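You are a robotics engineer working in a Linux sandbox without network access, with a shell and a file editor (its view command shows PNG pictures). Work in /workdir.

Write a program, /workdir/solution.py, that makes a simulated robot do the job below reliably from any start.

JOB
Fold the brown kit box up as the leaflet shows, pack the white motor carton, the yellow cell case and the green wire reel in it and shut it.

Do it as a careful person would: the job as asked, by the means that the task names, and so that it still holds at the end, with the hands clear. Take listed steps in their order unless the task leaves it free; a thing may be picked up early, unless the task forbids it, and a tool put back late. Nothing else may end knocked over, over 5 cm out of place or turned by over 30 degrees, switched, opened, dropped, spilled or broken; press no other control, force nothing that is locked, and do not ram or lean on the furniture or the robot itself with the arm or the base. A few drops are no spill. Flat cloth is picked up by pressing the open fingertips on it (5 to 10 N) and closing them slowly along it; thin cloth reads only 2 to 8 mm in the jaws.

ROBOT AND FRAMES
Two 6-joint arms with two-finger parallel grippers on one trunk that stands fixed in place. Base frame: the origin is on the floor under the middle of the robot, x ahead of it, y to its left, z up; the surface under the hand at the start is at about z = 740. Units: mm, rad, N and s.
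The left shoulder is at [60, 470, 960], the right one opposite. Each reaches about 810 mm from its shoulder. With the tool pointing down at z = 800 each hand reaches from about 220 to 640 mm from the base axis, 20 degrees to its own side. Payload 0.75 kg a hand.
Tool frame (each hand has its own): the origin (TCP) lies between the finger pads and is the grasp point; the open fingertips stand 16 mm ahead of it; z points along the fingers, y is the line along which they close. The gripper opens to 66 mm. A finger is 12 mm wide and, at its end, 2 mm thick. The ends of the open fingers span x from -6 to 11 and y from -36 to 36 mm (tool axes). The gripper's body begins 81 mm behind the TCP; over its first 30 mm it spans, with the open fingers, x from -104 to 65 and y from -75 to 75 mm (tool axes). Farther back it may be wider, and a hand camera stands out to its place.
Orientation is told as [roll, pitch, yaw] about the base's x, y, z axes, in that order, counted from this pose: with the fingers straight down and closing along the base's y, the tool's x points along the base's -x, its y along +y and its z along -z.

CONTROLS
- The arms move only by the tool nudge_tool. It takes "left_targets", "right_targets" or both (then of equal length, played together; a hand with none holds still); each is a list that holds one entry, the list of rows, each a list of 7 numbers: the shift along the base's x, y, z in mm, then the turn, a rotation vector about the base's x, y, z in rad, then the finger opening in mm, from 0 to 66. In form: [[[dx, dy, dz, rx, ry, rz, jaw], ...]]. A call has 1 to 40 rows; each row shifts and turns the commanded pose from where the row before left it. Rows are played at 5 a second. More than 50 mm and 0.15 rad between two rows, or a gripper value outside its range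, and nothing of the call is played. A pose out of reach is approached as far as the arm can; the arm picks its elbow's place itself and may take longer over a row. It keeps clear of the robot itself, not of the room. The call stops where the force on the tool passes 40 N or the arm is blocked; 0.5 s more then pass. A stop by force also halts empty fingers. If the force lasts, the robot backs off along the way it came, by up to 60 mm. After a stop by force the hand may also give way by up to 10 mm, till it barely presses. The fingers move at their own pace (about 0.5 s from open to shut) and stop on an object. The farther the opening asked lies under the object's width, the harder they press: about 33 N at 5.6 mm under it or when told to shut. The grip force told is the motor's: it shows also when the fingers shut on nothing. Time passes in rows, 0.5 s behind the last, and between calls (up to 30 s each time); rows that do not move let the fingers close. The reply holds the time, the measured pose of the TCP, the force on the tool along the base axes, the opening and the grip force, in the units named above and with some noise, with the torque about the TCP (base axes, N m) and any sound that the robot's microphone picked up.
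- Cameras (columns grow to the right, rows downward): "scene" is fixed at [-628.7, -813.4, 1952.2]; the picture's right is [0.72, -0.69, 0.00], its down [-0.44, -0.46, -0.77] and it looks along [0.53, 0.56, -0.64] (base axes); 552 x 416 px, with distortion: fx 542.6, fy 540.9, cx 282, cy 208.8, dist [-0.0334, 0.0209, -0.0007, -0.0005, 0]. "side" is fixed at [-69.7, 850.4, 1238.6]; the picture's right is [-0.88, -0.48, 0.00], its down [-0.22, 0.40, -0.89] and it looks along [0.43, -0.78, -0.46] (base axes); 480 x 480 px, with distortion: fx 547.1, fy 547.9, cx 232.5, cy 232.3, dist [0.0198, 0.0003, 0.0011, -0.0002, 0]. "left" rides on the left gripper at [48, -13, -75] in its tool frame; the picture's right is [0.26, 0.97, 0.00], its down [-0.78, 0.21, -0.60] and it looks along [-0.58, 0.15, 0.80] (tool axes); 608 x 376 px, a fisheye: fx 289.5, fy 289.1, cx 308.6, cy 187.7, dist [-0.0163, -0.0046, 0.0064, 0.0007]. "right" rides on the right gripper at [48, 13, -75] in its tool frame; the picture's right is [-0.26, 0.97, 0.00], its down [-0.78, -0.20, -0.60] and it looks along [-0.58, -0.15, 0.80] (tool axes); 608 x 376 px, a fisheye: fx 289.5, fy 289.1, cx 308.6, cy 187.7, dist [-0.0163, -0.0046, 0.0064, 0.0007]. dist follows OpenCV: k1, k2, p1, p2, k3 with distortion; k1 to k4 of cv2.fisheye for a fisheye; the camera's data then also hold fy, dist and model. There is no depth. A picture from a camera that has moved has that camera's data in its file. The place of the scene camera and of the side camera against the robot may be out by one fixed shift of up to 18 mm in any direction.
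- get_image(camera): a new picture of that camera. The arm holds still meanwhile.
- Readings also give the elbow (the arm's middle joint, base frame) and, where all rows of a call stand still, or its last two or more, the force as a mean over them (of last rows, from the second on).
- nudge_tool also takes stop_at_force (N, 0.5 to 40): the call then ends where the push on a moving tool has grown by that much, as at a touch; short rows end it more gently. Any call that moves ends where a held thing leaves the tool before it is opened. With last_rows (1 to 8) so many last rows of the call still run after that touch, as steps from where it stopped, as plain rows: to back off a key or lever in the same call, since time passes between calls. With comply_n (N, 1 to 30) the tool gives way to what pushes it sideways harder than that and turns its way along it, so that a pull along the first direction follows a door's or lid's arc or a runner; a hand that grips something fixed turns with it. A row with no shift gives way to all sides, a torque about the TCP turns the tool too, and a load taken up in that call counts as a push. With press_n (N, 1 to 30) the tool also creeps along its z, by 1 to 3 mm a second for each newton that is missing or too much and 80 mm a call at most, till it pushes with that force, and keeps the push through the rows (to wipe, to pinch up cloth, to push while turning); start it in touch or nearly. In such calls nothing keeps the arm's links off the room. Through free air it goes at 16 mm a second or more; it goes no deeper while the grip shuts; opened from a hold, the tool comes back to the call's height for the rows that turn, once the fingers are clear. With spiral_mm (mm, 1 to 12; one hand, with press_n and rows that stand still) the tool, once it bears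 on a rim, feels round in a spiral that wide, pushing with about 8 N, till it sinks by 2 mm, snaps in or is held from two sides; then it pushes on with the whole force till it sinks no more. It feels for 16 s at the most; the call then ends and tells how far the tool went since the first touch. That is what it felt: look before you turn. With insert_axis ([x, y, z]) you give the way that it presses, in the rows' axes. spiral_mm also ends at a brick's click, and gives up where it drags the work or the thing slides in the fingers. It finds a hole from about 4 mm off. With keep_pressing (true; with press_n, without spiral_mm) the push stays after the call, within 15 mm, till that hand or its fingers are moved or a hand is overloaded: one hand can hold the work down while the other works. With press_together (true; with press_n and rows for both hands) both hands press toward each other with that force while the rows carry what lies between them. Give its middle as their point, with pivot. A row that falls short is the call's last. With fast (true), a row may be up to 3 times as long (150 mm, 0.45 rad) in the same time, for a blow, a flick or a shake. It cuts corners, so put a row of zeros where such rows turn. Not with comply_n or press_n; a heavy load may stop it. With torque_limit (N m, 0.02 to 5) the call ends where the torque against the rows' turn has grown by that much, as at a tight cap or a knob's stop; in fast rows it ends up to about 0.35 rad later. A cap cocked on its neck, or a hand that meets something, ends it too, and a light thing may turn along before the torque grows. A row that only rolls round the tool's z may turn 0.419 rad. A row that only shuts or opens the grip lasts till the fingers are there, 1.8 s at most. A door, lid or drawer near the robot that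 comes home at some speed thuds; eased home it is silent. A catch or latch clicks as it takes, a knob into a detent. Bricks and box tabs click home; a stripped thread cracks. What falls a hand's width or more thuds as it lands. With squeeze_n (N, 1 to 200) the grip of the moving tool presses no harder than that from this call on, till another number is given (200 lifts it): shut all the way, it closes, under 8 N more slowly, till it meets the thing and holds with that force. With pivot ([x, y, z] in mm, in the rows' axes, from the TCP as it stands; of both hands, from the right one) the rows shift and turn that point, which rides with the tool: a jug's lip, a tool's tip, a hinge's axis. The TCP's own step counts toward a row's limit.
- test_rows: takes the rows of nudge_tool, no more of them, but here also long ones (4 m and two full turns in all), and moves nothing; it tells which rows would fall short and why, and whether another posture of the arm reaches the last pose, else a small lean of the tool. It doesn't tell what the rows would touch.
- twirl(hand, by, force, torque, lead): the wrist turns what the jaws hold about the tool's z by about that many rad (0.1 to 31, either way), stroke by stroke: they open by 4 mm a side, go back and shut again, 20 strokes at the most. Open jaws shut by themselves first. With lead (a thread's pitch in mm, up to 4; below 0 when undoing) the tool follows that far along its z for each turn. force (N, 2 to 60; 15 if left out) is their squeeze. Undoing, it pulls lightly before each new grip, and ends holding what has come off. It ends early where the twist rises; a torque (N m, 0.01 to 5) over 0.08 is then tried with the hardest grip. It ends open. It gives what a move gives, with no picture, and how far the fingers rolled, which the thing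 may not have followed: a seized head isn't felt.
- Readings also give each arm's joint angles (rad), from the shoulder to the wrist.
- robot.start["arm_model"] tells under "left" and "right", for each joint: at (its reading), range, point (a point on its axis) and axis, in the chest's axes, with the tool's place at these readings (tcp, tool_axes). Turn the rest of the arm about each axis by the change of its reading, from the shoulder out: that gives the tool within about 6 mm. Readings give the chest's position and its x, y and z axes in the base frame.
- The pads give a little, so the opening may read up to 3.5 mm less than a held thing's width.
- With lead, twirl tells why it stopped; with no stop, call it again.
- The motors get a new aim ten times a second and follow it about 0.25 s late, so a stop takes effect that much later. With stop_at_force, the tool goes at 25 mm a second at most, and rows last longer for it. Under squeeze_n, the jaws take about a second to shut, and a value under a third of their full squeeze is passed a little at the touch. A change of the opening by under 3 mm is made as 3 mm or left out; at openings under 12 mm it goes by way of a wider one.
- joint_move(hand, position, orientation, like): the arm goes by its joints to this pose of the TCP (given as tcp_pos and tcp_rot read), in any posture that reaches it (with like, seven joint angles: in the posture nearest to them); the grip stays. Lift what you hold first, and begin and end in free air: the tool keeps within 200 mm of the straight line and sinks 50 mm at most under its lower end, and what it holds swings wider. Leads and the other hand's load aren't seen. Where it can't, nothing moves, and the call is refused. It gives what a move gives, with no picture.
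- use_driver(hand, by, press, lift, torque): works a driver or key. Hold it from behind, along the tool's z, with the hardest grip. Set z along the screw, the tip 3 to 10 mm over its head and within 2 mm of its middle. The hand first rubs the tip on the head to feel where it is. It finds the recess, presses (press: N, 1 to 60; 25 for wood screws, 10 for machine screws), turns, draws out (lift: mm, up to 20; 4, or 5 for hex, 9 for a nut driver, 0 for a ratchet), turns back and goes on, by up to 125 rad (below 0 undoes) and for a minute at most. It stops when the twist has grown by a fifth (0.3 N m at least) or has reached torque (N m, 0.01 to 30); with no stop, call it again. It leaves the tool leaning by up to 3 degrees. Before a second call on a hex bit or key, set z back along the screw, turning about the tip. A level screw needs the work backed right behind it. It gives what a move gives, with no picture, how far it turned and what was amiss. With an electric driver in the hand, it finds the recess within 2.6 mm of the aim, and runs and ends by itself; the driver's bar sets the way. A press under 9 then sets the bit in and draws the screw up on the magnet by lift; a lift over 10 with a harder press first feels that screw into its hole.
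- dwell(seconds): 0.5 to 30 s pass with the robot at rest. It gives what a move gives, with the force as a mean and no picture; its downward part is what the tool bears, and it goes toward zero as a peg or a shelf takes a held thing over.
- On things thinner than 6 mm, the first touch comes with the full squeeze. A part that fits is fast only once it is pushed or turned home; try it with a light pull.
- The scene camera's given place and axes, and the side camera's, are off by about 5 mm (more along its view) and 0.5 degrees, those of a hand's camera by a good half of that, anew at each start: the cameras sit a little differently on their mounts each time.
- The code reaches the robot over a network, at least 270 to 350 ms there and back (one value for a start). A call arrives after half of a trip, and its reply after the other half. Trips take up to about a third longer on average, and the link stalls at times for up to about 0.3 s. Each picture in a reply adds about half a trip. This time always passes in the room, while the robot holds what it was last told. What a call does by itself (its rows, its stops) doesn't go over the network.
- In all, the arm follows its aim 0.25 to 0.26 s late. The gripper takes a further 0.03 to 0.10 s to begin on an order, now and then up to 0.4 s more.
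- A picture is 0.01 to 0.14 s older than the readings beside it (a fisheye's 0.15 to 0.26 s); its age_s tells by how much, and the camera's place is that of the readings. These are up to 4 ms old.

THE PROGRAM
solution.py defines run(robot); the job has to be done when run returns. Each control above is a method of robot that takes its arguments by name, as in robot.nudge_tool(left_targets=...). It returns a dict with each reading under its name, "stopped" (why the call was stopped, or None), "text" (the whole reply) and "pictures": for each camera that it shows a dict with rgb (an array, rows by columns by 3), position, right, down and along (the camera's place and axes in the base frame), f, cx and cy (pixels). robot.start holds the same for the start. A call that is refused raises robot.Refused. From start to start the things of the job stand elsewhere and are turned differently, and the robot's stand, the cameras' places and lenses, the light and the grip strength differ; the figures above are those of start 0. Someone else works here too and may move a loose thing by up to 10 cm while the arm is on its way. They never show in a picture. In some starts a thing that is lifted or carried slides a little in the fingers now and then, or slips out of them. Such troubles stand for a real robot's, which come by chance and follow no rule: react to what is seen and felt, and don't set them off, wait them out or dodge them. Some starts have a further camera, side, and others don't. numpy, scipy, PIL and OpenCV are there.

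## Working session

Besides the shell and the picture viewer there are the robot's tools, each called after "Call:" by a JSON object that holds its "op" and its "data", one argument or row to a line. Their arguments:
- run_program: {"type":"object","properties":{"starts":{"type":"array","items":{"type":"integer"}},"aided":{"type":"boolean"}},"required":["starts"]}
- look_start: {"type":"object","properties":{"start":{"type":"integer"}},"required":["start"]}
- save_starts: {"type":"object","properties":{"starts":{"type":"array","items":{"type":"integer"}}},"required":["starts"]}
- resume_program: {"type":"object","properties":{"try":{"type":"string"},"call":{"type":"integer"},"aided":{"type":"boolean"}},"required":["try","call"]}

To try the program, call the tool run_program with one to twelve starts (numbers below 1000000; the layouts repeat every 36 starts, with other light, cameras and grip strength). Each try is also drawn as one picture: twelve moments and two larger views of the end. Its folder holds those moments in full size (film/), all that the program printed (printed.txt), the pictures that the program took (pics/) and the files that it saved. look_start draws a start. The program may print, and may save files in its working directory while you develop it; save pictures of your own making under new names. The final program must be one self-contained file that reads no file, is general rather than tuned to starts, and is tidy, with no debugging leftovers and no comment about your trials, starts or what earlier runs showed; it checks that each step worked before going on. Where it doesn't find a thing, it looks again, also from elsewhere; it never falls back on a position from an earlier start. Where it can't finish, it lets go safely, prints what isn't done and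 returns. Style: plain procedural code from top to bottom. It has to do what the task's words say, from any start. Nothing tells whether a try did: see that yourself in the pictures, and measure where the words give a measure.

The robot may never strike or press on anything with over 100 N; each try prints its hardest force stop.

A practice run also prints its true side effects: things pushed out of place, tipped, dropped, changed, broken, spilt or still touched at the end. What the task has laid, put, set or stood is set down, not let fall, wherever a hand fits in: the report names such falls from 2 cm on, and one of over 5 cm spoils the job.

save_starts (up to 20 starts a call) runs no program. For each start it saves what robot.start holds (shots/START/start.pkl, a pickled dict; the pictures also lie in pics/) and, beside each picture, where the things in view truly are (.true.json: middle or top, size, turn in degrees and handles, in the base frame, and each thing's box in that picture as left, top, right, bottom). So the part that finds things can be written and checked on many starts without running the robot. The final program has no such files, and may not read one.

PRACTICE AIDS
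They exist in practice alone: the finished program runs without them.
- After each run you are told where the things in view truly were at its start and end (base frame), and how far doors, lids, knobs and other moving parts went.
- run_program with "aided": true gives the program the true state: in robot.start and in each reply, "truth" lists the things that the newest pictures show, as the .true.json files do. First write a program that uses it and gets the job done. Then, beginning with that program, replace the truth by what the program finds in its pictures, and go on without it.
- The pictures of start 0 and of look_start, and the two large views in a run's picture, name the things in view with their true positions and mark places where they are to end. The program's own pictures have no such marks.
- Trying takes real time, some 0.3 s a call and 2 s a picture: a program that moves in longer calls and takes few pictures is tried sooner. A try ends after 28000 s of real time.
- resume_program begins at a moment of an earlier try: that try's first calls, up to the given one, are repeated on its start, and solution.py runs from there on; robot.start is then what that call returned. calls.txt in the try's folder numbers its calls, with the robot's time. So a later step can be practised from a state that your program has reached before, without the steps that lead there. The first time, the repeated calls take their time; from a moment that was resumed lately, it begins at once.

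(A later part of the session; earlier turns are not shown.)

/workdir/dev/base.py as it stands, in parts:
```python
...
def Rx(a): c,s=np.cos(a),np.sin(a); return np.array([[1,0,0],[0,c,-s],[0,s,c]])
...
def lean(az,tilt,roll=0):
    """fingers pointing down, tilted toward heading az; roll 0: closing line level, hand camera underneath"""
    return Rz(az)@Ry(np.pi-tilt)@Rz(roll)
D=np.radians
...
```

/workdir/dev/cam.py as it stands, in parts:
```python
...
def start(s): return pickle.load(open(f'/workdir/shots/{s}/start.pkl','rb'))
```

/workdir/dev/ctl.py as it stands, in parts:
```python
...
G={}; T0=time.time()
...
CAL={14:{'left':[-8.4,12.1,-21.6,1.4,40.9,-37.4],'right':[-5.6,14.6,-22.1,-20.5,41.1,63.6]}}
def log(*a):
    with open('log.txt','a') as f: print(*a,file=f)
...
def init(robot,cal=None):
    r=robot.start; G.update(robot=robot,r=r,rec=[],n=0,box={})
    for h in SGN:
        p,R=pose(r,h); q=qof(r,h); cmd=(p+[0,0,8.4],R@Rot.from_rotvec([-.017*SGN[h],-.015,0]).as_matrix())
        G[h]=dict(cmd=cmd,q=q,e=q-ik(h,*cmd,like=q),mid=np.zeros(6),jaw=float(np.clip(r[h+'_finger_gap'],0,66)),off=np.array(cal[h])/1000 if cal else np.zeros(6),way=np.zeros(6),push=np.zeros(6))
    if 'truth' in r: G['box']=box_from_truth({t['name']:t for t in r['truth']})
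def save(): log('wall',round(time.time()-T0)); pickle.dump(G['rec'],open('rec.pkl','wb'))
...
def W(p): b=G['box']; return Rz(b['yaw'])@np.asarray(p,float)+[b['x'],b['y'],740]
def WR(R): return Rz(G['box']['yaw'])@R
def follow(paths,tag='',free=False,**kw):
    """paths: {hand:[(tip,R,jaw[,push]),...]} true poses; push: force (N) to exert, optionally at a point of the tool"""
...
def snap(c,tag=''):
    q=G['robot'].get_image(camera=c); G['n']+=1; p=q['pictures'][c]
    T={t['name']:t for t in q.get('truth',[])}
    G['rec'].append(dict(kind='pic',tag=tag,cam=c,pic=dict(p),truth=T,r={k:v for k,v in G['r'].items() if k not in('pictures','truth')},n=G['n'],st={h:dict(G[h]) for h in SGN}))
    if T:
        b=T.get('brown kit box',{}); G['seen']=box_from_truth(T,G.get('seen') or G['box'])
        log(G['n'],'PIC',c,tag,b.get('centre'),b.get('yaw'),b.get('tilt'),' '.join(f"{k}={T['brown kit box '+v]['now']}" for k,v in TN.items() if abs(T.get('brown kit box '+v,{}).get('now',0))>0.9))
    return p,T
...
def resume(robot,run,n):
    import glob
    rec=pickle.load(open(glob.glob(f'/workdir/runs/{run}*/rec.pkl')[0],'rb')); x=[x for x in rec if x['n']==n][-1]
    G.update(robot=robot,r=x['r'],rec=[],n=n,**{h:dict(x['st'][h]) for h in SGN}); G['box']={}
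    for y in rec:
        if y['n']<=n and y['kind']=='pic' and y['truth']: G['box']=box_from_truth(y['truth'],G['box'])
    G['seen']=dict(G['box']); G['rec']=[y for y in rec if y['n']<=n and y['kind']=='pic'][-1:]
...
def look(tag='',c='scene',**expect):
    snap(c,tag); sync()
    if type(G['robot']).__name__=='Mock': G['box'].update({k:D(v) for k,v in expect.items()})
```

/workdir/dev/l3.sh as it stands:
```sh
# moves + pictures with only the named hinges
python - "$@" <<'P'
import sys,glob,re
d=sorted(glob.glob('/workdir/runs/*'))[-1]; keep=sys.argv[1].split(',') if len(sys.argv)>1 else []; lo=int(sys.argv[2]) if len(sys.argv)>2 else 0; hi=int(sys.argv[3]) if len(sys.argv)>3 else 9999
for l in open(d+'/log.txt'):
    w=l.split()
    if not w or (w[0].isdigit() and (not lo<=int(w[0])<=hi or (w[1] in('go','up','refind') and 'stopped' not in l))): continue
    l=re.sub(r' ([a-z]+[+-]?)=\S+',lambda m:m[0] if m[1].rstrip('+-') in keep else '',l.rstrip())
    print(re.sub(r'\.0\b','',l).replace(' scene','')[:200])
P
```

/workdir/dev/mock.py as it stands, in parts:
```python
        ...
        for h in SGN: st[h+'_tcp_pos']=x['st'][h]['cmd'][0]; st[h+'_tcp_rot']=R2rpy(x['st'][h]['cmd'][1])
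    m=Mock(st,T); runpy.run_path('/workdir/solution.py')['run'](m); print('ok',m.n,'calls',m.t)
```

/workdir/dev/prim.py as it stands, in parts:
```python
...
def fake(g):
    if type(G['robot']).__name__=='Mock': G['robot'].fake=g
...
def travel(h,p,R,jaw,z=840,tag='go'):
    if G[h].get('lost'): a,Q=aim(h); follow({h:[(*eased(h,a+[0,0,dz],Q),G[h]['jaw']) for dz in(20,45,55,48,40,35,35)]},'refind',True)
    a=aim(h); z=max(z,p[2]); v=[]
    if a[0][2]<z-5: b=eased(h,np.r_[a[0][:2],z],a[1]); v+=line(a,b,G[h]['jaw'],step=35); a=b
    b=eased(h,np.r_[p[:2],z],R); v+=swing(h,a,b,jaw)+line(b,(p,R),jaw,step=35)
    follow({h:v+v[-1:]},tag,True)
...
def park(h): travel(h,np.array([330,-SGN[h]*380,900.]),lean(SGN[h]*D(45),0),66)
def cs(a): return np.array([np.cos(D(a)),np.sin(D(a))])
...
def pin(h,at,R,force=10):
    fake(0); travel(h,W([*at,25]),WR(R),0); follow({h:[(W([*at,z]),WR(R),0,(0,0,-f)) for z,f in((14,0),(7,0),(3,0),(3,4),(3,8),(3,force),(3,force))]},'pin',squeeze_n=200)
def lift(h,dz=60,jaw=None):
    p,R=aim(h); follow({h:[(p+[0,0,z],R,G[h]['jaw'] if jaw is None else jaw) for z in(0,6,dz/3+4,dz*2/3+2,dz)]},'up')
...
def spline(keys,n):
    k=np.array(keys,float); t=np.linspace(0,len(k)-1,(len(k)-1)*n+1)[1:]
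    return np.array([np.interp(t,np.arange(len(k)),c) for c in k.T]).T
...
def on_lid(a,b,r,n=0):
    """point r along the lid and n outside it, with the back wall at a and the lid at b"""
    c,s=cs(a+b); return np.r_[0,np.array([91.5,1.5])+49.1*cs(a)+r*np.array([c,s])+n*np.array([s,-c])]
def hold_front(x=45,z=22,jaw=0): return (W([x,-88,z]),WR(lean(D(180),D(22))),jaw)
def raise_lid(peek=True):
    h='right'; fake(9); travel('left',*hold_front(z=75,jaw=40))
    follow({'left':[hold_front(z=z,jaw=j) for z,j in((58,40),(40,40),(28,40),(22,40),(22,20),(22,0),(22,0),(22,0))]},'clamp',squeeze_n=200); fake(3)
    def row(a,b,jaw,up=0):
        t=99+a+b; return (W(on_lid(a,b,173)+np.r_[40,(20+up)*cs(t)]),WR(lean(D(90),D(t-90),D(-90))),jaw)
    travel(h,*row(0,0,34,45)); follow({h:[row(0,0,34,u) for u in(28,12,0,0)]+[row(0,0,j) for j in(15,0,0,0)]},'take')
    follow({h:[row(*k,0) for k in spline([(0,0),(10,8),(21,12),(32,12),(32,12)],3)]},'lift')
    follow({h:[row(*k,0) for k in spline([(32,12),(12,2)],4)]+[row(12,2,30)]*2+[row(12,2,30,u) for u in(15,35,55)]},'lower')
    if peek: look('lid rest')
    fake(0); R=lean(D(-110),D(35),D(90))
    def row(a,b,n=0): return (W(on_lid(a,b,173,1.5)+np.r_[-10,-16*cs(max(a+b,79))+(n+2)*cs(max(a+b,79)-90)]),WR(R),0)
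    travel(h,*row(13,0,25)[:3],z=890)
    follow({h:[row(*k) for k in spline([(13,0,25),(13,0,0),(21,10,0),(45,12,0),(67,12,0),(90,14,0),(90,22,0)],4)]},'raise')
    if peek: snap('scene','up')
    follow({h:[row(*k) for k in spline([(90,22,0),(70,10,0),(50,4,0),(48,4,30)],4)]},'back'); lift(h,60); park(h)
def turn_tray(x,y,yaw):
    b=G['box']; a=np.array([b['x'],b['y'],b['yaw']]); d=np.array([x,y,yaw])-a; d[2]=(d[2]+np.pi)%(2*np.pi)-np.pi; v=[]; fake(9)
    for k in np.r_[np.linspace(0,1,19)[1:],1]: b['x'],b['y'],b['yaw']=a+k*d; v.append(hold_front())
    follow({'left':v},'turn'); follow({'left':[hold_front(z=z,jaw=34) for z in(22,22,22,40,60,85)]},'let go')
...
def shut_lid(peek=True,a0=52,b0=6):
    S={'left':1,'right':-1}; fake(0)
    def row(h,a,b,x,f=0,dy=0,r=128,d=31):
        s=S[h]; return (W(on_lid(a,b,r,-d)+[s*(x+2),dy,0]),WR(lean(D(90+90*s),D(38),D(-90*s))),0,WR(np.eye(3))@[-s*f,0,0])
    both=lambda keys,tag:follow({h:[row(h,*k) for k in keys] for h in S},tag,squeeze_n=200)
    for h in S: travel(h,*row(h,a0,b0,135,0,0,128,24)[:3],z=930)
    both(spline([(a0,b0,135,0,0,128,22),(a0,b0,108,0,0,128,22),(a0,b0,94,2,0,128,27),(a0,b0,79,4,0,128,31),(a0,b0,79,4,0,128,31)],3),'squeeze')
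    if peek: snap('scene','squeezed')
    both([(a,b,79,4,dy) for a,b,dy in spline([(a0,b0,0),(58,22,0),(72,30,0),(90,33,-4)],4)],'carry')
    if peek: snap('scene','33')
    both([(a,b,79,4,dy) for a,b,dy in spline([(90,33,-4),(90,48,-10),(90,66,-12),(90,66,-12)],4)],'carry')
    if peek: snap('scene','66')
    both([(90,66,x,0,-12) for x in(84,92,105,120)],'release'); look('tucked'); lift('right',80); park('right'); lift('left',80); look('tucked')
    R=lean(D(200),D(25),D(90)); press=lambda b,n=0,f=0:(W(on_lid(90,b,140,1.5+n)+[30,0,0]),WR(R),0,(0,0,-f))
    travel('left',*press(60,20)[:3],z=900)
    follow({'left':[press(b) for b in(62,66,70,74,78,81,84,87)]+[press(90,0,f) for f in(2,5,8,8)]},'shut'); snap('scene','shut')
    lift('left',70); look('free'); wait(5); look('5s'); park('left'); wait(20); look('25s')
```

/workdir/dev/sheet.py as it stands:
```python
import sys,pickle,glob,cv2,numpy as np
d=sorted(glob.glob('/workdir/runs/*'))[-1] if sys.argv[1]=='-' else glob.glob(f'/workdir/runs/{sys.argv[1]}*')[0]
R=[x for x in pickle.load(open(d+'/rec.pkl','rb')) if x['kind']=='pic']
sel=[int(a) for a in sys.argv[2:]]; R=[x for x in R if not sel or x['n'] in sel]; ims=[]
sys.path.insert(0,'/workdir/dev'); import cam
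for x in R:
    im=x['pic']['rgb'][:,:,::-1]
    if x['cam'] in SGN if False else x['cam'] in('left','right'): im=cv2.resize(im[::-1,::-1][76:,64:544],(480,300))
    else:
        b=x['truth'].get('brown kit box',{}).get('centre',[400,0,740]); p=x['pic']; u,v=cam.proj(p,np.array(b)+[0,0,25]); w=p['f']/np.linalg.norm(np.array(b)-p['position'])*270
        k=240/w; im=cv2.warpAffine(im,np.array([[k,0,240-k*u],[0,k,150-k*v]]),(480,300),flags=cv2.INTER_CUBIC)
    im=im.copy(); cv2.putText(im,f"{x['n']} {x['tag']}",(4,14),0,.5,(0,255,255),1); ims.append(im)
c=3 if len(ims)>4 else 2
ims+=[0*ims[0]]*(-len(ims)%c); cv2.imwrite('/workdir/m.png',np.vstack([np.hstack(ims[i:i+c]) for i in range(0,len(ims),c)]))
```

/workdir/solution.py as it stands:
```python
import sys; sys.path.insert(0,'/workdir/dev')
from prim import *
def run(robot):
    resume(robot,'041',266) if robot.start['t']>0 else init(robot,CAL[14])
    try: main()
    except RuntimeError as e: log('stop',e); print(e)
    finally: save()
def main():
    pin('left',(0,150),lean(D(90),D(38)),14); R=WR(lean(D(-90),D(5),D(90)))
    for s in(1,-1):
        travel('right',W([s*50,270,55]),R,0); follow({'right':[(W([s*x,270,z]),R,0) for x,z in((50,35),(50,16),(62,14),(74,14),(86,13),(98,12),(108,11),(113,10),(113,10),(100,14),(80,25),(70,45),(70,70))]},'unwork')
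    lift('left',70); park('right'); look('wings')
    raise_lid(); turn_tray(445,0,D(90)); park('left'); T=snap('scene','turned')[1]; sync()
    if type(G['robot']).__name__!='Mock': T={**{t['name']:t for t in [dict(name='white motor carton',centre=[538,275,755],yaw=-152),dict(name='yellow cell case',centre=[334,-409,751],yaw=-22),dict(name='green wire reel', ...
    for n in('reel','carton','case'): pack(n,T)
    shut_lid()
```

```bash
cd /workdir; sh dev/l3.sh back,lid,flap,wing; python dev/sheet.py - && echo ok
```

```text
268 pin l [-1.1 150.9 3.7] d[-1.1 0.9 0.7] r[0 0.6 -0.3] F[6 -7 19] g0
270 unwork r [69.3 268.2 70.8] d[-0.7 -1.8 0.8] r[-0.1 0.1 -0.3] F[-0 0 -4] g0
272 unwork r [-71.6 268.1 74.3] d[-1.6 -1.9 4.3] r[-0.1 0.3 0.2] F[1 1 -4] g0
275 PIC wings [416, 75, 742] 180 0 wing+=51.8 wing-=47.9 flap=98.9
277 clamp l [45.5 -88.5 18.7] d[0.5 -0.5 -3.3] r[-0.6 0.1 0.2] F[-0 0 10] g8.7
279 take r [39.4 310.6 20.7] d[-0.6 0.1 -0.5] r[-0.1 0.3 0.1] F[0 -0 4] g2.3
280 lift r [38.4 242.3 162.7] d[-1.6 0.6 2.9] r[-0 -0 0.1] F[9 15 -1] g2.3
281 lower r [37.5 278.9 125] d[-2.5 0.8 2.4] r[-0.1 0.6 0.2] F[-2 1 -5] g30
282 PIC lid rest [416, 76, 741] 180 0 wing+=51.9 wing-=48 lid=-2.8 flap=98.8
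284 raise r [-11.3 36.8 200.5] d[-1.3 0.9 3] r[-0.4 0.5 -0.1] F[7 10 -2] g0
285 PIC up [416, 76, 741] 180 0 wing+=51.9 wing-=48 back=3.4 lid=-2.8
286 back r [-12.3 259.1 155.6] d[-2.3 -1.3 4] r[0.1 0.8 0.1] F[-8 -5 -3] g0
289 turn l [46.8 -93.3 27.2] d[1.8 -5.3 5.2] r[0 1 3.3] F[8 11 1] g14.8
290 let go l [42.7 -86.9 87.3] d[-2.3 1.1 2.3] r[-0.4 0.5 -0.2] F[0 1 -4] g33.8
292 PIC turned [481, -35, 742] 116 0 wing+=71.4 wing-=48.2 flap=102.3
wall 36
ok
```

View /workdir/m.png

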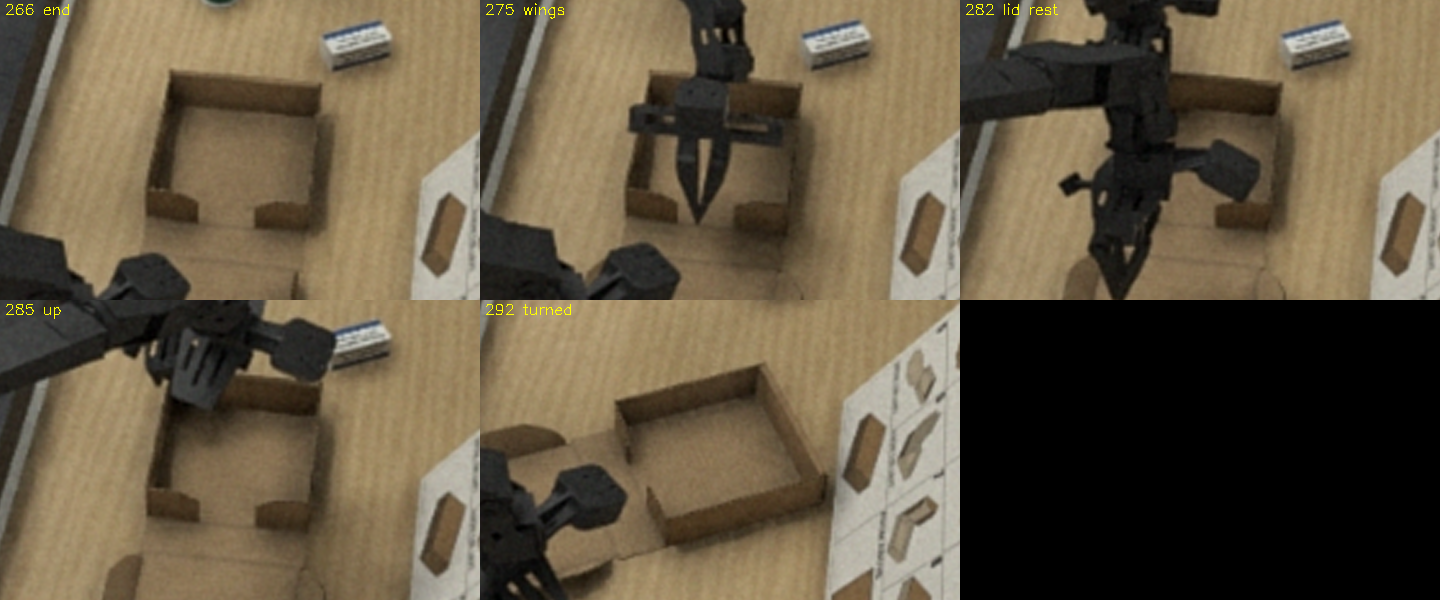

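```bash
cd /workdir; python - <<'E'
s=open('/workdir/dev/prim.py').read()
i=s.index("def hold_front"); j=s.index("def turn_tray")
s=s[:i]+'''def tipped(p,t): return Rx(D(t))@(np.asarray(p,float)-[0,-93,0])+[0,-93,0]
def hold_front(x=45,z=22,jaw=0,t=0): return (W(tipped([x,-88,z],t)),WR(Rx(D(t))@lean(D(180),D(22))),jaw)
def clamp_front():
    fake(9); travel('left',*hold_front(z=75,jaw=40))
    follow({'left':[hold_front(z=z,jaw=j) for z,j in((58,40),(40,40),(28,40),(22,40),(22,20),(22,0),(22,0),(22,0))]},'clamp',squeeze_n=200)
def raise_lid(peek=True):
    h='right'; fake(0)
    def row(t,a,b,n=0):
        tilt=np.interp(t+a+b,[30,80],[45,35]); s=max(t+a+b,114-tilt)
        return (W(tipped(on_lid(a,b,173,1.5),t)+np.r_[-10,-18*cs(s)+(n+2)*cs(s-90)]),WR(lean(D(-105),D(tilt),D(90))),0)
    both=lambda keys,tag:follow({h:[row(*k) for k in keys],'left':[hold_front(t=k[0]) for k in keys]},tag)
    follow({'left':[hold_front(t=t) for t in np.linspace(0,22,8)]},'tilt')
    travel(h,*row(22,-6,-3,35)[:3],z=900)
    if peek: snap('scene','tilted')
    both(spline([(22,-6,-3,35),(22,-6,-3,0),(22,6,4,0),(18,22,10,0),(10,42,12,0),(3,66,12,0),(0,90,14,0),(0,90,24,0)],4),'raise')
    if peek: snap('scene','up')
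    follow({h:[row(0,*k) for k in spline([(90,24,0),(70,10,0),(48,2,0),(46,2,30)],4)]},'back'); lift(h,60); park(h)
'''+s[j:]
open('/workdir/dev/prim.py','w').write(s)
s=open('/workdir/solution.py').read()
s=s.replace("'041',266","'044',277"); i=s.index("    pin('left'"); j=s.index("    raise_lid")
open('/workdir/solution.py','w').write(s[:i]+s[j:].replace("raise_lid();","raise_lid(); look('raised',back=50); assert G['box']['back']>.6;"))
E
python dev/mock.py 14 044 277
```

```text
call 1 {'left fast', 'left singular'} [ 0.8  0.4  2.2  0.2 -0.1  0.7]
call 4 {'left fast', 'left singular'} [ 0.9  0.5  2.   2.5 -0.6 -1.7] [0.9 0.6 1.2 0.4 0.8 0.9]
turn: left joint limit [ 0.73  0.58  1.79  3.03 -0.39 -2.94] at [441.   143.45 762.  ]
ok 9 calls 16.4
```

```bash
cd /workdir; sed -i "s/def hold_front(x=45,/def hold_front(x=50,/; s/WR(Rx(D(t))@lean(D(180),D(22))),jaw)/WR(Rx(D(t))@lean(D(180),D(4))),jaw)/" dev/prim.py; sed -i "s/'044',277/'044',275/; s/    raise_lid();/    clamp_front(); raise_lid();/; s/turn_tray(445,0,D(90))/turn_tray(435,10,D(108))/" solution.py;  python dev/mock.py 14 044 275; grep grasp /tmp/mock/log.txt
```

```text
call 14 {'left fast'} [ 0.3 -0.2  2.2  0.   1.  -0.4]
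ok 60 calls 110.20000000000003
grasp reel 1.1125343155063616 (0, np.float64(59.99999999999999), 3.141592653589793)
grasp carton 2.825547711270482 (0, np.float64(25.999999999999986), 3.141592653589793)
grasp case 12.039595079753102 (8, np.float64(-22.0), 3.141592653589793)
```

Call:
{"op": "resume_program", "data": {
  "try": "044_start14",
  "call": 275,
  "aided": true
}}

```text
start 14: the program ran to its end; ended at 925 s after 60 calls; force stops 0; side effects: none; picture: runs/045_start14/film.png
truly, at the start (base frame, mm): brown kit box middle [398.0, -18.0, 741.0], turned 173.0 degrees; white motor carton middle [512.0, 276.0, 755.0], turned -154.0 degrees; brown kit box inside top [398.0, -20.0, 743.0], turned 173.0 degrees; yellow cell case middle [334.0, -409.0, 751.0], turned -22.0 degrees; green wire reel middle [361.0, 366.0, 754.0], turned 20.0 degrees; brown kit box back wall middle [385.0, -133.0, 741.0], turned to -0.0 degrees (shut 90.0, open 0.0); brown kit box right back ear middle [274.0, -120.0, 741.0], turned to 0.0 degrees (shut 90.0, open 0.0); brown kit box right front ear middle [301.0, 111.0, 741.0], turned to -0.0 degrees (shut 90.0, open 0.0); brown kit box inner wall middle [418.0, 153.0, 741.0], turned to 0.0 degrees (shut 90.0, open 0.0); brown kit box wall top middle [415.0, 125.0, 741.0], turned to -0.0 degrees (shut 90.0, open 0.0); brown kit box front wall middle [411.0, 98.0, 741.0], turned to -0.0 degrees (shut 90.0, open 0.0); brown kit box lid middle [372.0, -244.0, 741.0], turned to 0.0 degrees (shut 90.0, open 0.0); brown kit box right lid wing middle [271.0, -235.0, 741.0], turned to 0.0 degrees (shut 90.0, open 0.0); brown kit box right side middle [288.0, -5.0, 741.0], turned to 0.0 degrees (shut 90.0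, open 0.0); brown kit box left back ear middle [495.0, -146.0, 741.0], turned to 0.0 degrees (shut 90.0, open 0.0); brown kit box left lid wing middle [472.0, -259.0, 741.0], turned to 0.0 degrees (shut 90.0, open 0.0)
truly, at the end (base frame, mm): brown kit box middle [434.0, 7.0, 741.0], turned 108.0 degrees; white motor carton middle [448.0, 45.0, 758.0], turned -162.0 degrees; brown kit box inside top [432.0, 7.0, 743.0], turned 108.0 degrees; yellow cell case middle [468.0, -12.0, 754.0], turned 18.0 degrees; green wire reel middle [394.0, -2.0, 757.0], turned -22.0 degrees; brown kit box left lid wing middle [280.0, -141.0, 838.0], turned to 48.4 degrees (shut 90.0, open 0.0); brown kit box right side middle [407.0, 89.0, 766.0], turned to 91.1 degrees (shut 90.0, open 0.0); brown kit box lid flap middle [197.0, -68.0, 895.0], turned to 98.9 degrees (shut 90.0, open 0.0); brown kit box left back ear middle [367.0, -76.0, 766.0], turned to 89.1 degrees (shut 90.0, open 0.0); brown kit box lid middle [245.0, -53.0, 825.0], turned to 6.3 degrees (shut 90.0, open 0.0); brown kit box left side middle [460.0, -75.0, 766.0], turned to 90.7 degrees (shut 90.0, open 0.0); brown kit box right lid wing middle [223.0, 39.0, 839.0], turned to 52.2 degrees (shut 90.0, open 0.0); brown kit box right back ear middle [331.0, 36.0, 765.0], turned to 87.6 degrees (shut 90.0, open 0.0); brown kit box back wall middle [327.0, -27.0, 755.0], turned to 34.3 degrees (shut 90.0, open 0.0); brown kit box wall top middle [518.0, 34.0, 791.0], turned to 87.1 degrees (shut 90.0, open 0.0); brown kit box inner wall middle [514.0, 33.0, 767.0], turned to 92.1 degrees (shut 90.0, open 0.0)
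truly, parts that move: brown kit box back wall turns from 90 (shut) to 0 (open) degrees: -0 at the start, -2.2 to 90.5 on the way, 34.3 at the end; brown kit box right back ear turns from 90 (shut) to 0 (open) degrees: 0 at the start, 0 to 90.1 on the way, 87.6 at the end; brown kit box right front ear turns from 90 (shut) to 0 (open) degrees: -0 at the start, -0 to -0 on the way, -0 at the end; brown kit box inner wall turns from 90 (shut) to 0 (open) degrees: 0 at the start, 0 to 92.1 on the way, 92.1 at the end; brown kit box wall top turns from 90 (shut) to 0 (open) degrees: -0 at the start, -0 to 91.6 on the way, 87.1 at the end; brown kit box front wall turns from 90 (shut) to 0 (open) degrees: -0 at the start, -0 to 90.1 on the way, 89.4 at the end; brown kit box lid turns from 90 (shut) to 0 (open) degrees: 0 at the start, -1.1 to 23.7 on the way, 6.3 at the end; brown kit box right lid wing turns from 90 (shut) to 0 (open) degrees: 0 at the start, 0 to 95.8 on the way, 52.2 at the end
```

```bash
cd /workdir; sh dev/l3.sh back,lid,flap,wing; python dev/sheet.py - && echo ok
```

```text
277 clamp l [49.9 -88.8 20] d[-0.1 -0.8 -2] r[-0.6 -0.3 0.4] F[2 -3 5] g8.7
278 tilt l [50.7 -94.5 22] d[0.7 2.1 -0.3] r[-0.4 -0.2 -0.4] F[-6 6 -4] g8.7
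280 PIC tilted [414, 81, 776] 180 21 wing+=51.9 wing-=47.9 lid=-1.1 flap=98.9
281 raise r [-12.9 30.2 197.3] d[-2.9 -1.4 3.7] r[-0.4 0.5 -0.6] F[8 11 -2] g0 | l [51.8 -87.9 20.1] d[1.8 0.1 -1.9] r[-0.6 -0.5 0.5] F[6 -7 2] g8.7
282 PIC up [414, 75, 742] 180 1 wing+=52.2 wing-=48.3 back=90.5 lid=23.7 flap=98.9
283 back r [-11.2 266.8 141] d[-1.2 -0.9 3.3] r[-0.1 0.5 -0.1] F[-8 -5 -4] g0
286 PIC raised [414, 73, 742] 180 0 wing+=52.2 back=36 lid=7 flap=98.9
287 turn l [49 -85.3 24.3] d[-1 2.7 2.3] r[-0.3 -0 -0] F[14 8 1] g8.7
288 let go l [49 -84.6 88] d[-1 3.4 3] r[-0.4 0.2 -0] F[1 0 -5] g33.4
290 PIC turned [434, 7, 741] 108 0 wing+=52.2 wing-=48.4 back=34.3 lid=6.3 flap=98.9
grasp reel 1.1040905314474703 (0, np.float64(59.99999999999999), 3.141592653589793)
292 grip l [364.2 -38.1 4.7] d[0.5 2.4 -2.3] r[0.5 -0.1 -0] F[-0 -1 7] g49
294 set l [4.7 43.8 5.5] d[4.7 1.8 -4.5] r[0.4 -1 -0.2] F[6 2 5] g49
295 open l [0.9 45 102.7] d[0.9 3 2.7] r[0.1 -0.3 -0.3] F[1 1 -4] g63.1
297 PIC reel [434, 7, 741] 108 0 wing+=52.2 wing-=48.4 back=34.3 lid=6.3 flap=98.9
reel [3.3 40.4 17] -22 0
grasp carton 2.6685337420030564 (0, np.float64(27.99999999999999), 3.141592653589793)
299 grip l [223.8 -179.9 4] d[0.7 1.4 -3] r[0.5 -0.3 -0.3] F[-2 -3 9] g35.3
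301 set l [33.3 -23 6.2] d[1.3 1 -3.8] r[0.1 -0.3 -0] F[-0 -1 5] g35.3
302 open l [32.2 -22.7 101.1] d[0.2 1.3 1.1] r[-0.1 -0 -0] F[2 2 -4] g45.6
304 PIC carton [434, 7, 741] 108 0 wing+=52.2 wing-=48.4 back=34.3 lid=6.3 flap=98.9
carton [31.5 -25.3 18] -162 0
grasp case 11.990469433605162 (8, np.float64(-22), 3.141592653589793)
306 grip r [-366.3 223.2 5.7] d[-0.4 1.3 -1.3] r[0.1 -0.1 -0.3] F[-1 -2 10] g41.8
308 set r [-31.4 -23.2 8.6] d[-0.4 0.8 -1.4] r[-0 0.3 0.2] F[-2 0 8] g41.8
309 open r [-28.9 -27.3 99.3] d[2.1 -3.3 -0.7] r[-0.4 0.1 0.1] F[-0 1 -4] g51.7
311 PIC case [434, 7, 741] 108 0 wing+=52.2 wing-=48.4 back=34.3 lid=6.3 flap=98.9
case [-28.8 -27 14] 18 0
314 squeeze l [78.6 160.8 165.3] d[-2.4 -2.4 0.1] r[0.2 -0.4 0.2] F[7 2 0] g0 | r [-75.8 162.3 165.6] d[5.2 -1 0.5] r[0 -0.7 -0.4] F[-3 6 1] g0
315 PIC squeezed [434, 7, 741] 108 0 wing+=52.2 wing-=48.4 back=34.3 lid=6.3 flap=98.9
316 carry l [78.4 -6.2 142.9] d[-2.6 2 1.8] r[-0 0.3 -0.4] F[7 6 1] g0 | r [-72.5 -7.6 145.2] d[8.5 0.6 4.2] r[-0.3 -1.1 0.1] F[-3 13 -1] g0
317 PIC 33 [434, 7, 741] 108 0 wing+=52.2 wing-=48.4 back=34.3 lid=6.3
318 carry l [78.3 -49.1 77.1] d[-2.7 0.9 2.8] r[-0.1 0.4 -0.4] F[6 6 4] g0 | r [-72.4 -50.3 80] d[8.6 -0.3 5.7] r[-0.7 -1.2 0.5] F[-2 8 2] g0
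319 PIC 66 [434, 7, 741] 108 0 wing+=52.2 wing-=48.4 back=34.3
320 release l [121.4 -51.8 77] d[-0.6 -1.8 2.7] r[-0.3 0.4 -0.4] F[-6 -5 -4] g0 | r [-124 -51.8 75.2] d[-2 -1.8 0.9] r[-0.3 -0.1 -0.4] F[3 -15 -4] g0
321 PIC tucked [434, 7, 741] 108 0 wing+=52.2 wing-=48.4 back=34.3
325 PIC tucked [434, 7, 741] 108 0 wing+=52.2 wing-=48.4 back=34.3 lid=6.3
327 shut l [37.9 -47 33.5] d[7.9 1.5 -18.6] r[0.8 -1.9 -0.4] F[-1 -0 2] g0
328 PIC shut [434, 7, 741] 108 0 wing+=52.2 wing-=48.4 back=34.3 lid=6.3
330 PIC free [434, 7, 741] 108 0 wing+=52.2 wing-=48.4 back=34.3 lid=6.3
332 PIC 5s [434, 7, 741] 108 0 wing+=52.2 wing-=48.4 back=34.3 lid=6.3
335 PIC 25s [434, 7, 741] 108 0 wing+=52.2 wing-=48.4 back=34.3 lid=6.3 flap=98.9
wall 69
ok
```

View /workdir/m.png

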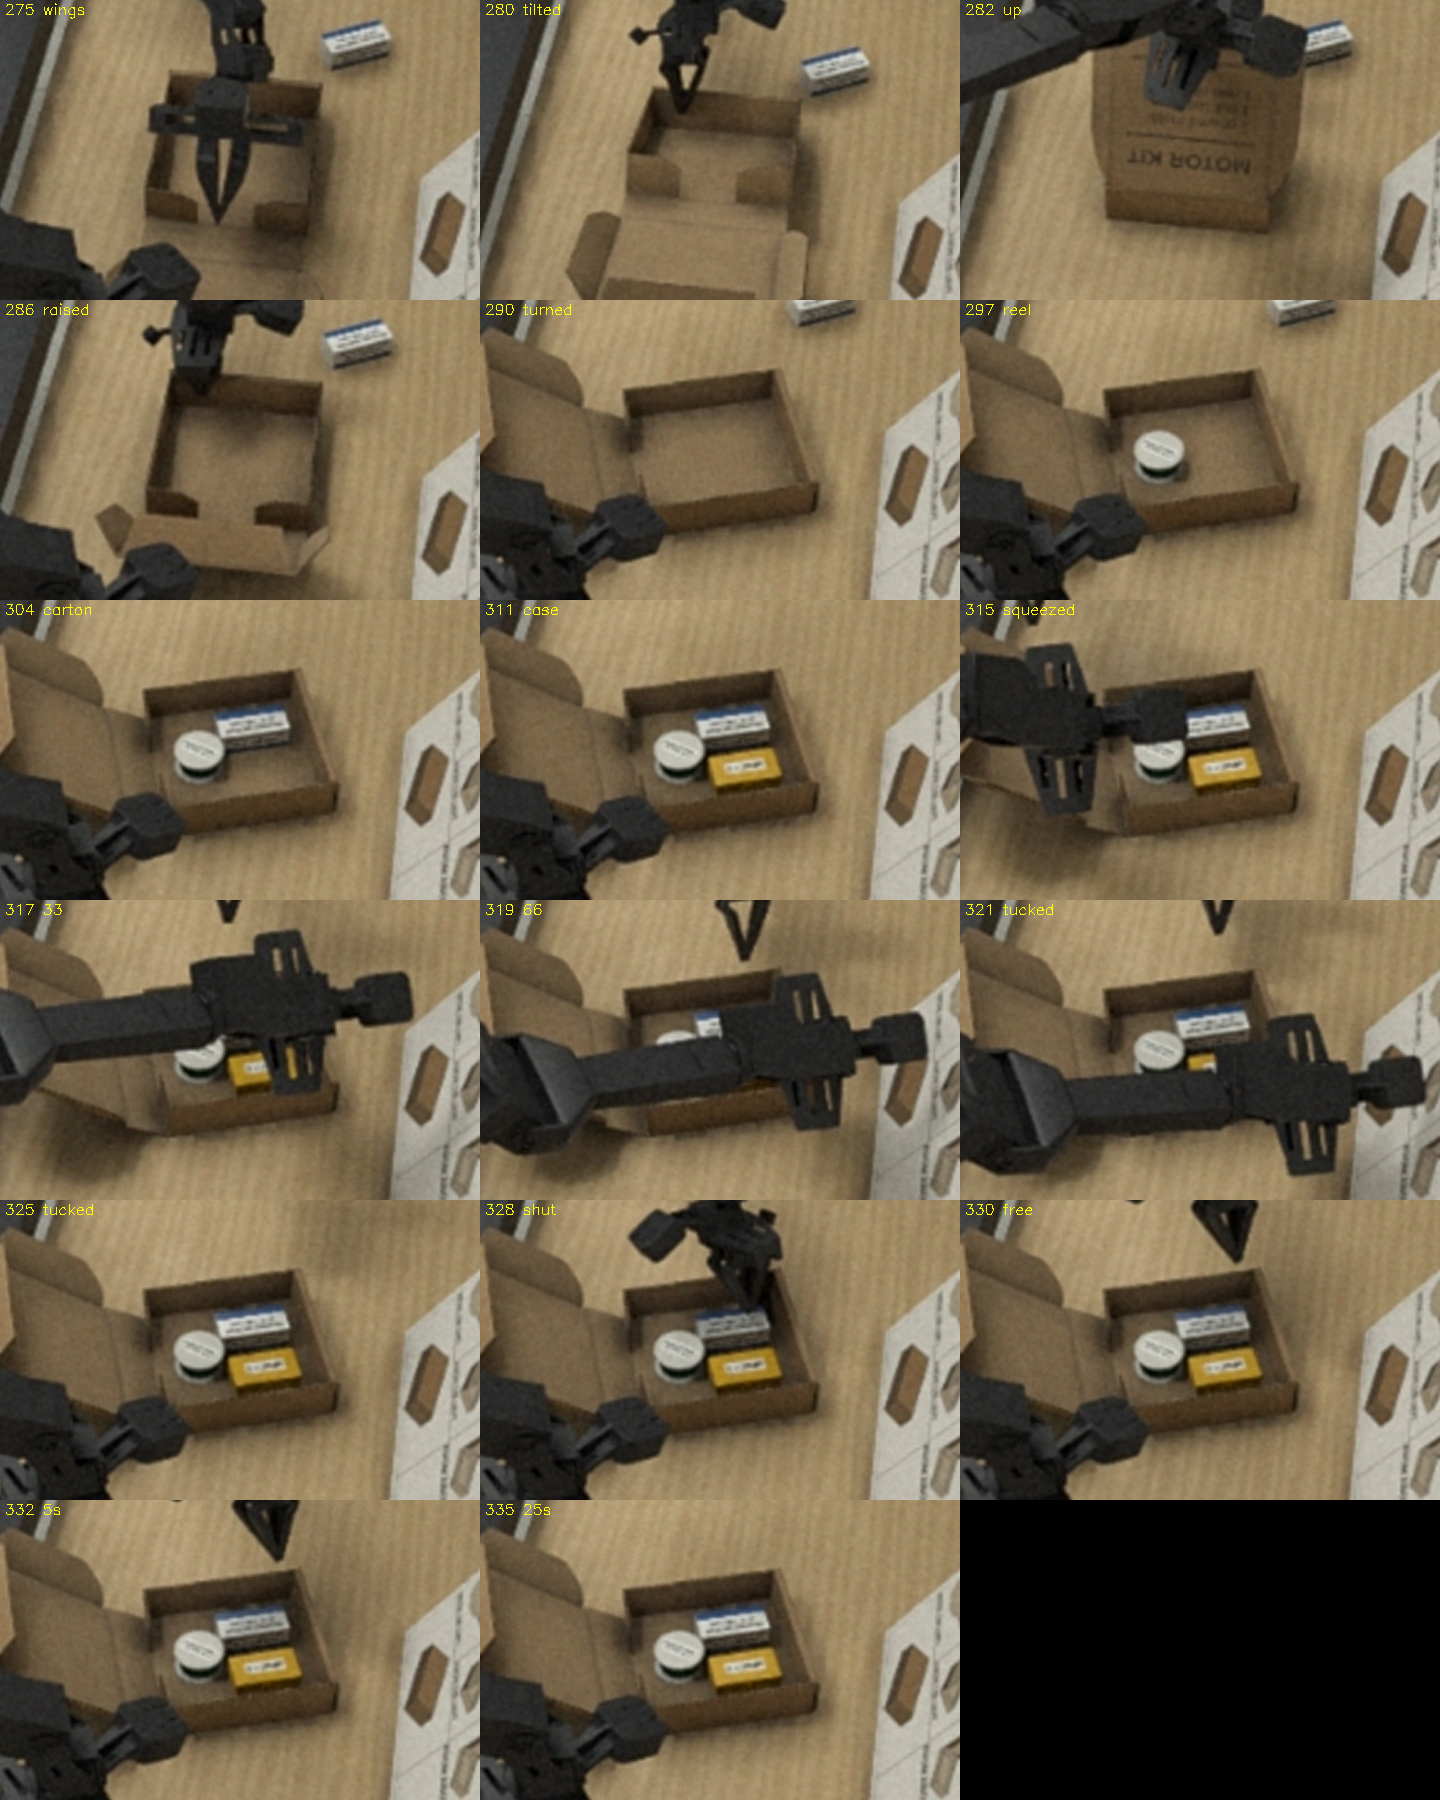

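```bash
cd /workdir; python - <<'E'
s=open('/workdir/dev/prim.py').read()
s=s.replace("dy=0,r=128,d=31)","dy=0,r=115,d=31)").replace(",128,2",",115,2").replace(",128,31",",115,31").replace("(a0,b0,0),(58,22,0),(72,30,0)","(a0,b0,0),(a0+12,14,0),(58,24,0),(72,31,0)")
open('/workdir/dev/prim.py','w').write(s)
E
cat > solution.py <<'E'
import sys; sys.path.insert(0,'/workdir/dev')
from prim import *
def run(robot):
    resume(robot,'045',311) if robot.start['t']>0 else init(robot,CAL[14])
    try: main()
    except RuntimeError as e: log('stop',e); print(e)
    finally: save()
def main():
    shut_lid(a0=34.3,b0=6.3)
E
python dev/mock.py 14 045 311
```

```text
call 1 {'left singular'} [1.2 0.1 2.3 0.4 0.1 1.2]
call 3 {'left singular'} [1.2 0.2 2.1 0.2 0.1 1.4] [ 0.7  0.2  2.2  1.   0.7 -0.4]
call 5 {'left singular'} [0.7 0.4 1.8 0.8 0.5 0.4] [ 0.6  0.7  1.2  0.8  1.1 -0.1]
ok 24 calls 32.400000000000006
```

Call:
{"op": "resume_program", "data": {
  "try": "045_start14",
  "call": 311,
  "aided": true
}}

```text
start 14: the program ran to its end; ended at 926 s after 24 calls; force stops 0; side effects: none; picture: runs/046_start14/film.png
truly, at the start (base frame, mm): brown kit box middle [398.0, -18.0, 741.0], turned 173.0 degrees; white motor carton middle [512.0, 276.0, 755.0], turned -154.0 degrees; brown kit box inside top [398.0, -20.0, 743.0], turned 173.0 degrees; yellow cell case middle [334.0, -409.0, 751.0], turned -22.0 degrees; green wire reel middle [361.0, 366.0, 754.0], turned 20.0 degrees; brown kit box back wall middle [385.0, -133.0, 741.0], turned to -0.0 degrees (shut 90.0, open 0.0); brown kit box right back ear middle [274.0, -120.0, 741.0], turned to 0.0 degrees (shut 90.0, open 0.0); brown kit box right front ear middle [301.0,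 111.0, 741.0], turned to -0.0 degrees (shut 90.0, open 0.0); brown kit box inner wall middle [418.0, 153.0, 741.0], turned to 0.0 degrees (shut 90.0, open 0.0); brown kit box wall top middle [415.0, 125.0, 741.0], turned to -0.0 degrees (shut 90.0, open 0.0); brown kit box front wall middle [411.0, 98.0, 741.0], turned to -0.0 degrees (shut 90.0, open 0.0); brown kit box lid middle [372.0, -244.0, 741.0], turned to 0.0 degrees (shut 90.0, open 0.0); brown kit box right lid wing middle [271.0, -235.0, 741.0], turned to 0.0 degrees (shut 90.0, open 0.0); brown kit box right side middle [288.0, -5.0, 741.0], turned to 0.0 degrees (shut 90.0, open 0.0); brown kit box left back ear middle [495.0, -146.0, 741.0], turned to 0.0 degrees (shut 90.0, open 0.0); brown kit box left lid wing middle [472.0, -259.0, 741.0], turned to 0.0 degrees (shut 90.0, open 0.0)
truly, at the end (base frame, mm): brown kit box middle [433.0, 8.0, 741.0], turned 107.0 degrees; white motor carton middle [448.0, 46.0, 758.0], turned -162.0 degrees; brown kit box inside top [431.0, 8.0, 743.0], turned 107.0 degrees; yellow cell case middle [467.0, -11.0, 754.0], turned 18.0 degrees; green wire reel middle [393.0, -1.0, 757.0], turned -23.0 degrees; brown kit box left lid wing middle [277.0, -134.0, 839.0], turned to 67.7 degrees (shut 90.0, open 0.0); brown kit box right side middle [408.0, 90.0, 766.0], turned to 91.1 degrees (shut 90.0, open 0.0); brown kit box left back ear middle [366.0, -74.0, 766.0], turned to 89.1 degrees (shut 90.0, open 0.0); brown kit box lid flap middle [192.0, -67.0, 891.0], turned to 98.9 degrees (shut 90.0, open 0.0); brown kit box lid middle [242.0, -51.0, 823.0], turned to 6.3 degrees (shut 90.0, open 0.0); brown kit box left side middle [459.0, -74.0, 766.0], turned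 to 90.7 degrees (shut 90.0, open 0.0); brown kit box right lid wing middle [224.0, 36.0, 839.0], turned to 71.4 degrees (shut 90.0, open 0.0); brown kit box right back ear middle [330.0, 38.0, 765.0], turned to 87.7 degrees (shut 90.0, open 0.0); brown kit box back wall middle [326.0, -25.0, 755.0], turned to 32.8 degrees (shut 90.0, open 0.0); brown kit box wall top middle [518.0, 34.0, 791.0], turned to 87.0 degrees (shut 90.0, open 0.0); brown kit box inner wall middle [514.0, 33.0, 767.0], turned to 92.1 degrees (shut 90.0, open 0.0)
truly, parts that move: brown kit box back wall turns from 90 (shut) to 0 (open) degrees: -0 at the start, -2.2 to 90.5 on the way, 32.8 at the end; brown kit box right back ear turns from 90 (shut) to 0 (open) degrees: 0 at the start, 0 to 90.1 on the way, 87.7 at the end; brown kit box right front ear turns from 90 (shut) to 0 (open) degrees: -0 at the start, -0 to -0 on the way, -0 at the end; brown kit box inner wall turns from 90 (shut) to 0 (open) degrees: 0 at the start, 0 to 92.1 on the way, 92.1 at the end; brown kit box wall top turns from 90 (shut) to 0 (open) degrees: -0 at the start, -0 to 91.5 on the way, 87 at the end; brown kit box front wall turns from 90 (shut) to 0 (open) degrees: -0 at the start, -0 to 90.1 on the way, 89.4 at the end; brown kit box lid turns from 90 (shut) to 0 (open) degrees: 0 at the start, -1.1 to 23.7 on the way, 6.3 at the end; brown kit box right lid wing turns from 90 (shut) to 0 (open) degrees: 0 at the start, 0 to 96.7 on the way, 71.4 at the end
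```

```bash
cd /workdir; sh dev/l3.sh back,lid,flap,wing
```

```text
314 squeeze l [79.2 197.8 126.4] d[-1.8 -1.4 -1.2] r[-0 -0.6 -0.4] F[9 1 1] g0 | r [-79 197.6 126.6] d[2 -1.6 -0.9] r[0.4 -0.3 -0.8] F[-5 4 2] g0
315 PIC squeezed [433, 8, 741] 108 0 wing+=96.7 wing-=96.4 back=34.1 lid=6.3 flap=98.9
316 carry l [77.4 1.5 131.5] d[-3.6 2.6 1.3] r[0.1 0.3 -0.7] F[5 5 2] g0 | r [-72.9 0.3 134.1] d[8.1 1.4 3.9] r[0.1 -1.1 0.1] F[-3 12 0] g0
317 PIC 33 [433, 8, 741] 107 0 wing+=71.4 wing-=67.7 back=32.8 lid=6.3
318 carry l [77.8 -36.9 72.4] d[-3.2 1.3 3.3] r[0.1 0.7 -0.7] F[5 5 3] g0 | r [-73 -36.7 74] d[8 1.5 5] r[-0.4 -1.3 0.2] F[-3 11 4] g0
319 PIC 66 [433, 8, 741] 107 0 wing+=71.4 wing-=67.7 back=32.8
320 release l [119.9 -39.4 71.6] d[-2.1 -1.2 2.5] r[-0.2 0.3 -0.8] F[-6 -5 -5] g0 | r [-124.1 -40.1 69.4] d[-2.1 -1.9 0.3] r[-0.1 -0 -0.4] F[3 -14 -3] g0
321 PIC tucked [433, 8, 741] 107 0 wing+=71.4 wing-=67.7 back=32.8
325 PIC tucked [433, 8, 741] 107 0 wing+=71.4 wing-=67.7 back=32.8 lid=6.3
327 shut l [38.5 -47.2 33.9] d[8.5 1.3 -18.2] r[0.8 -2 -0.3] F[1 -0 1] g0
328 PIC shut [433, 8, 741] 107 0 wing+=71.4 wing-=67.7 back=32.8 lid=6.3
330 PIC free [433, 8, 741] 107 0 wing+=71.4 wing-=67.7 back=32.8 lid=6.3
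332 PIC 5s [433, 8, 741] 107 0 wing+=71.4 wing-=67.7 back=32.8 lid=6.3
335 PIC 25s [433, 8, 741] 107 0 wing+=71.4 wing-=67.7 back=32.8 lid=6.3 flap=98.9
wall 69
```

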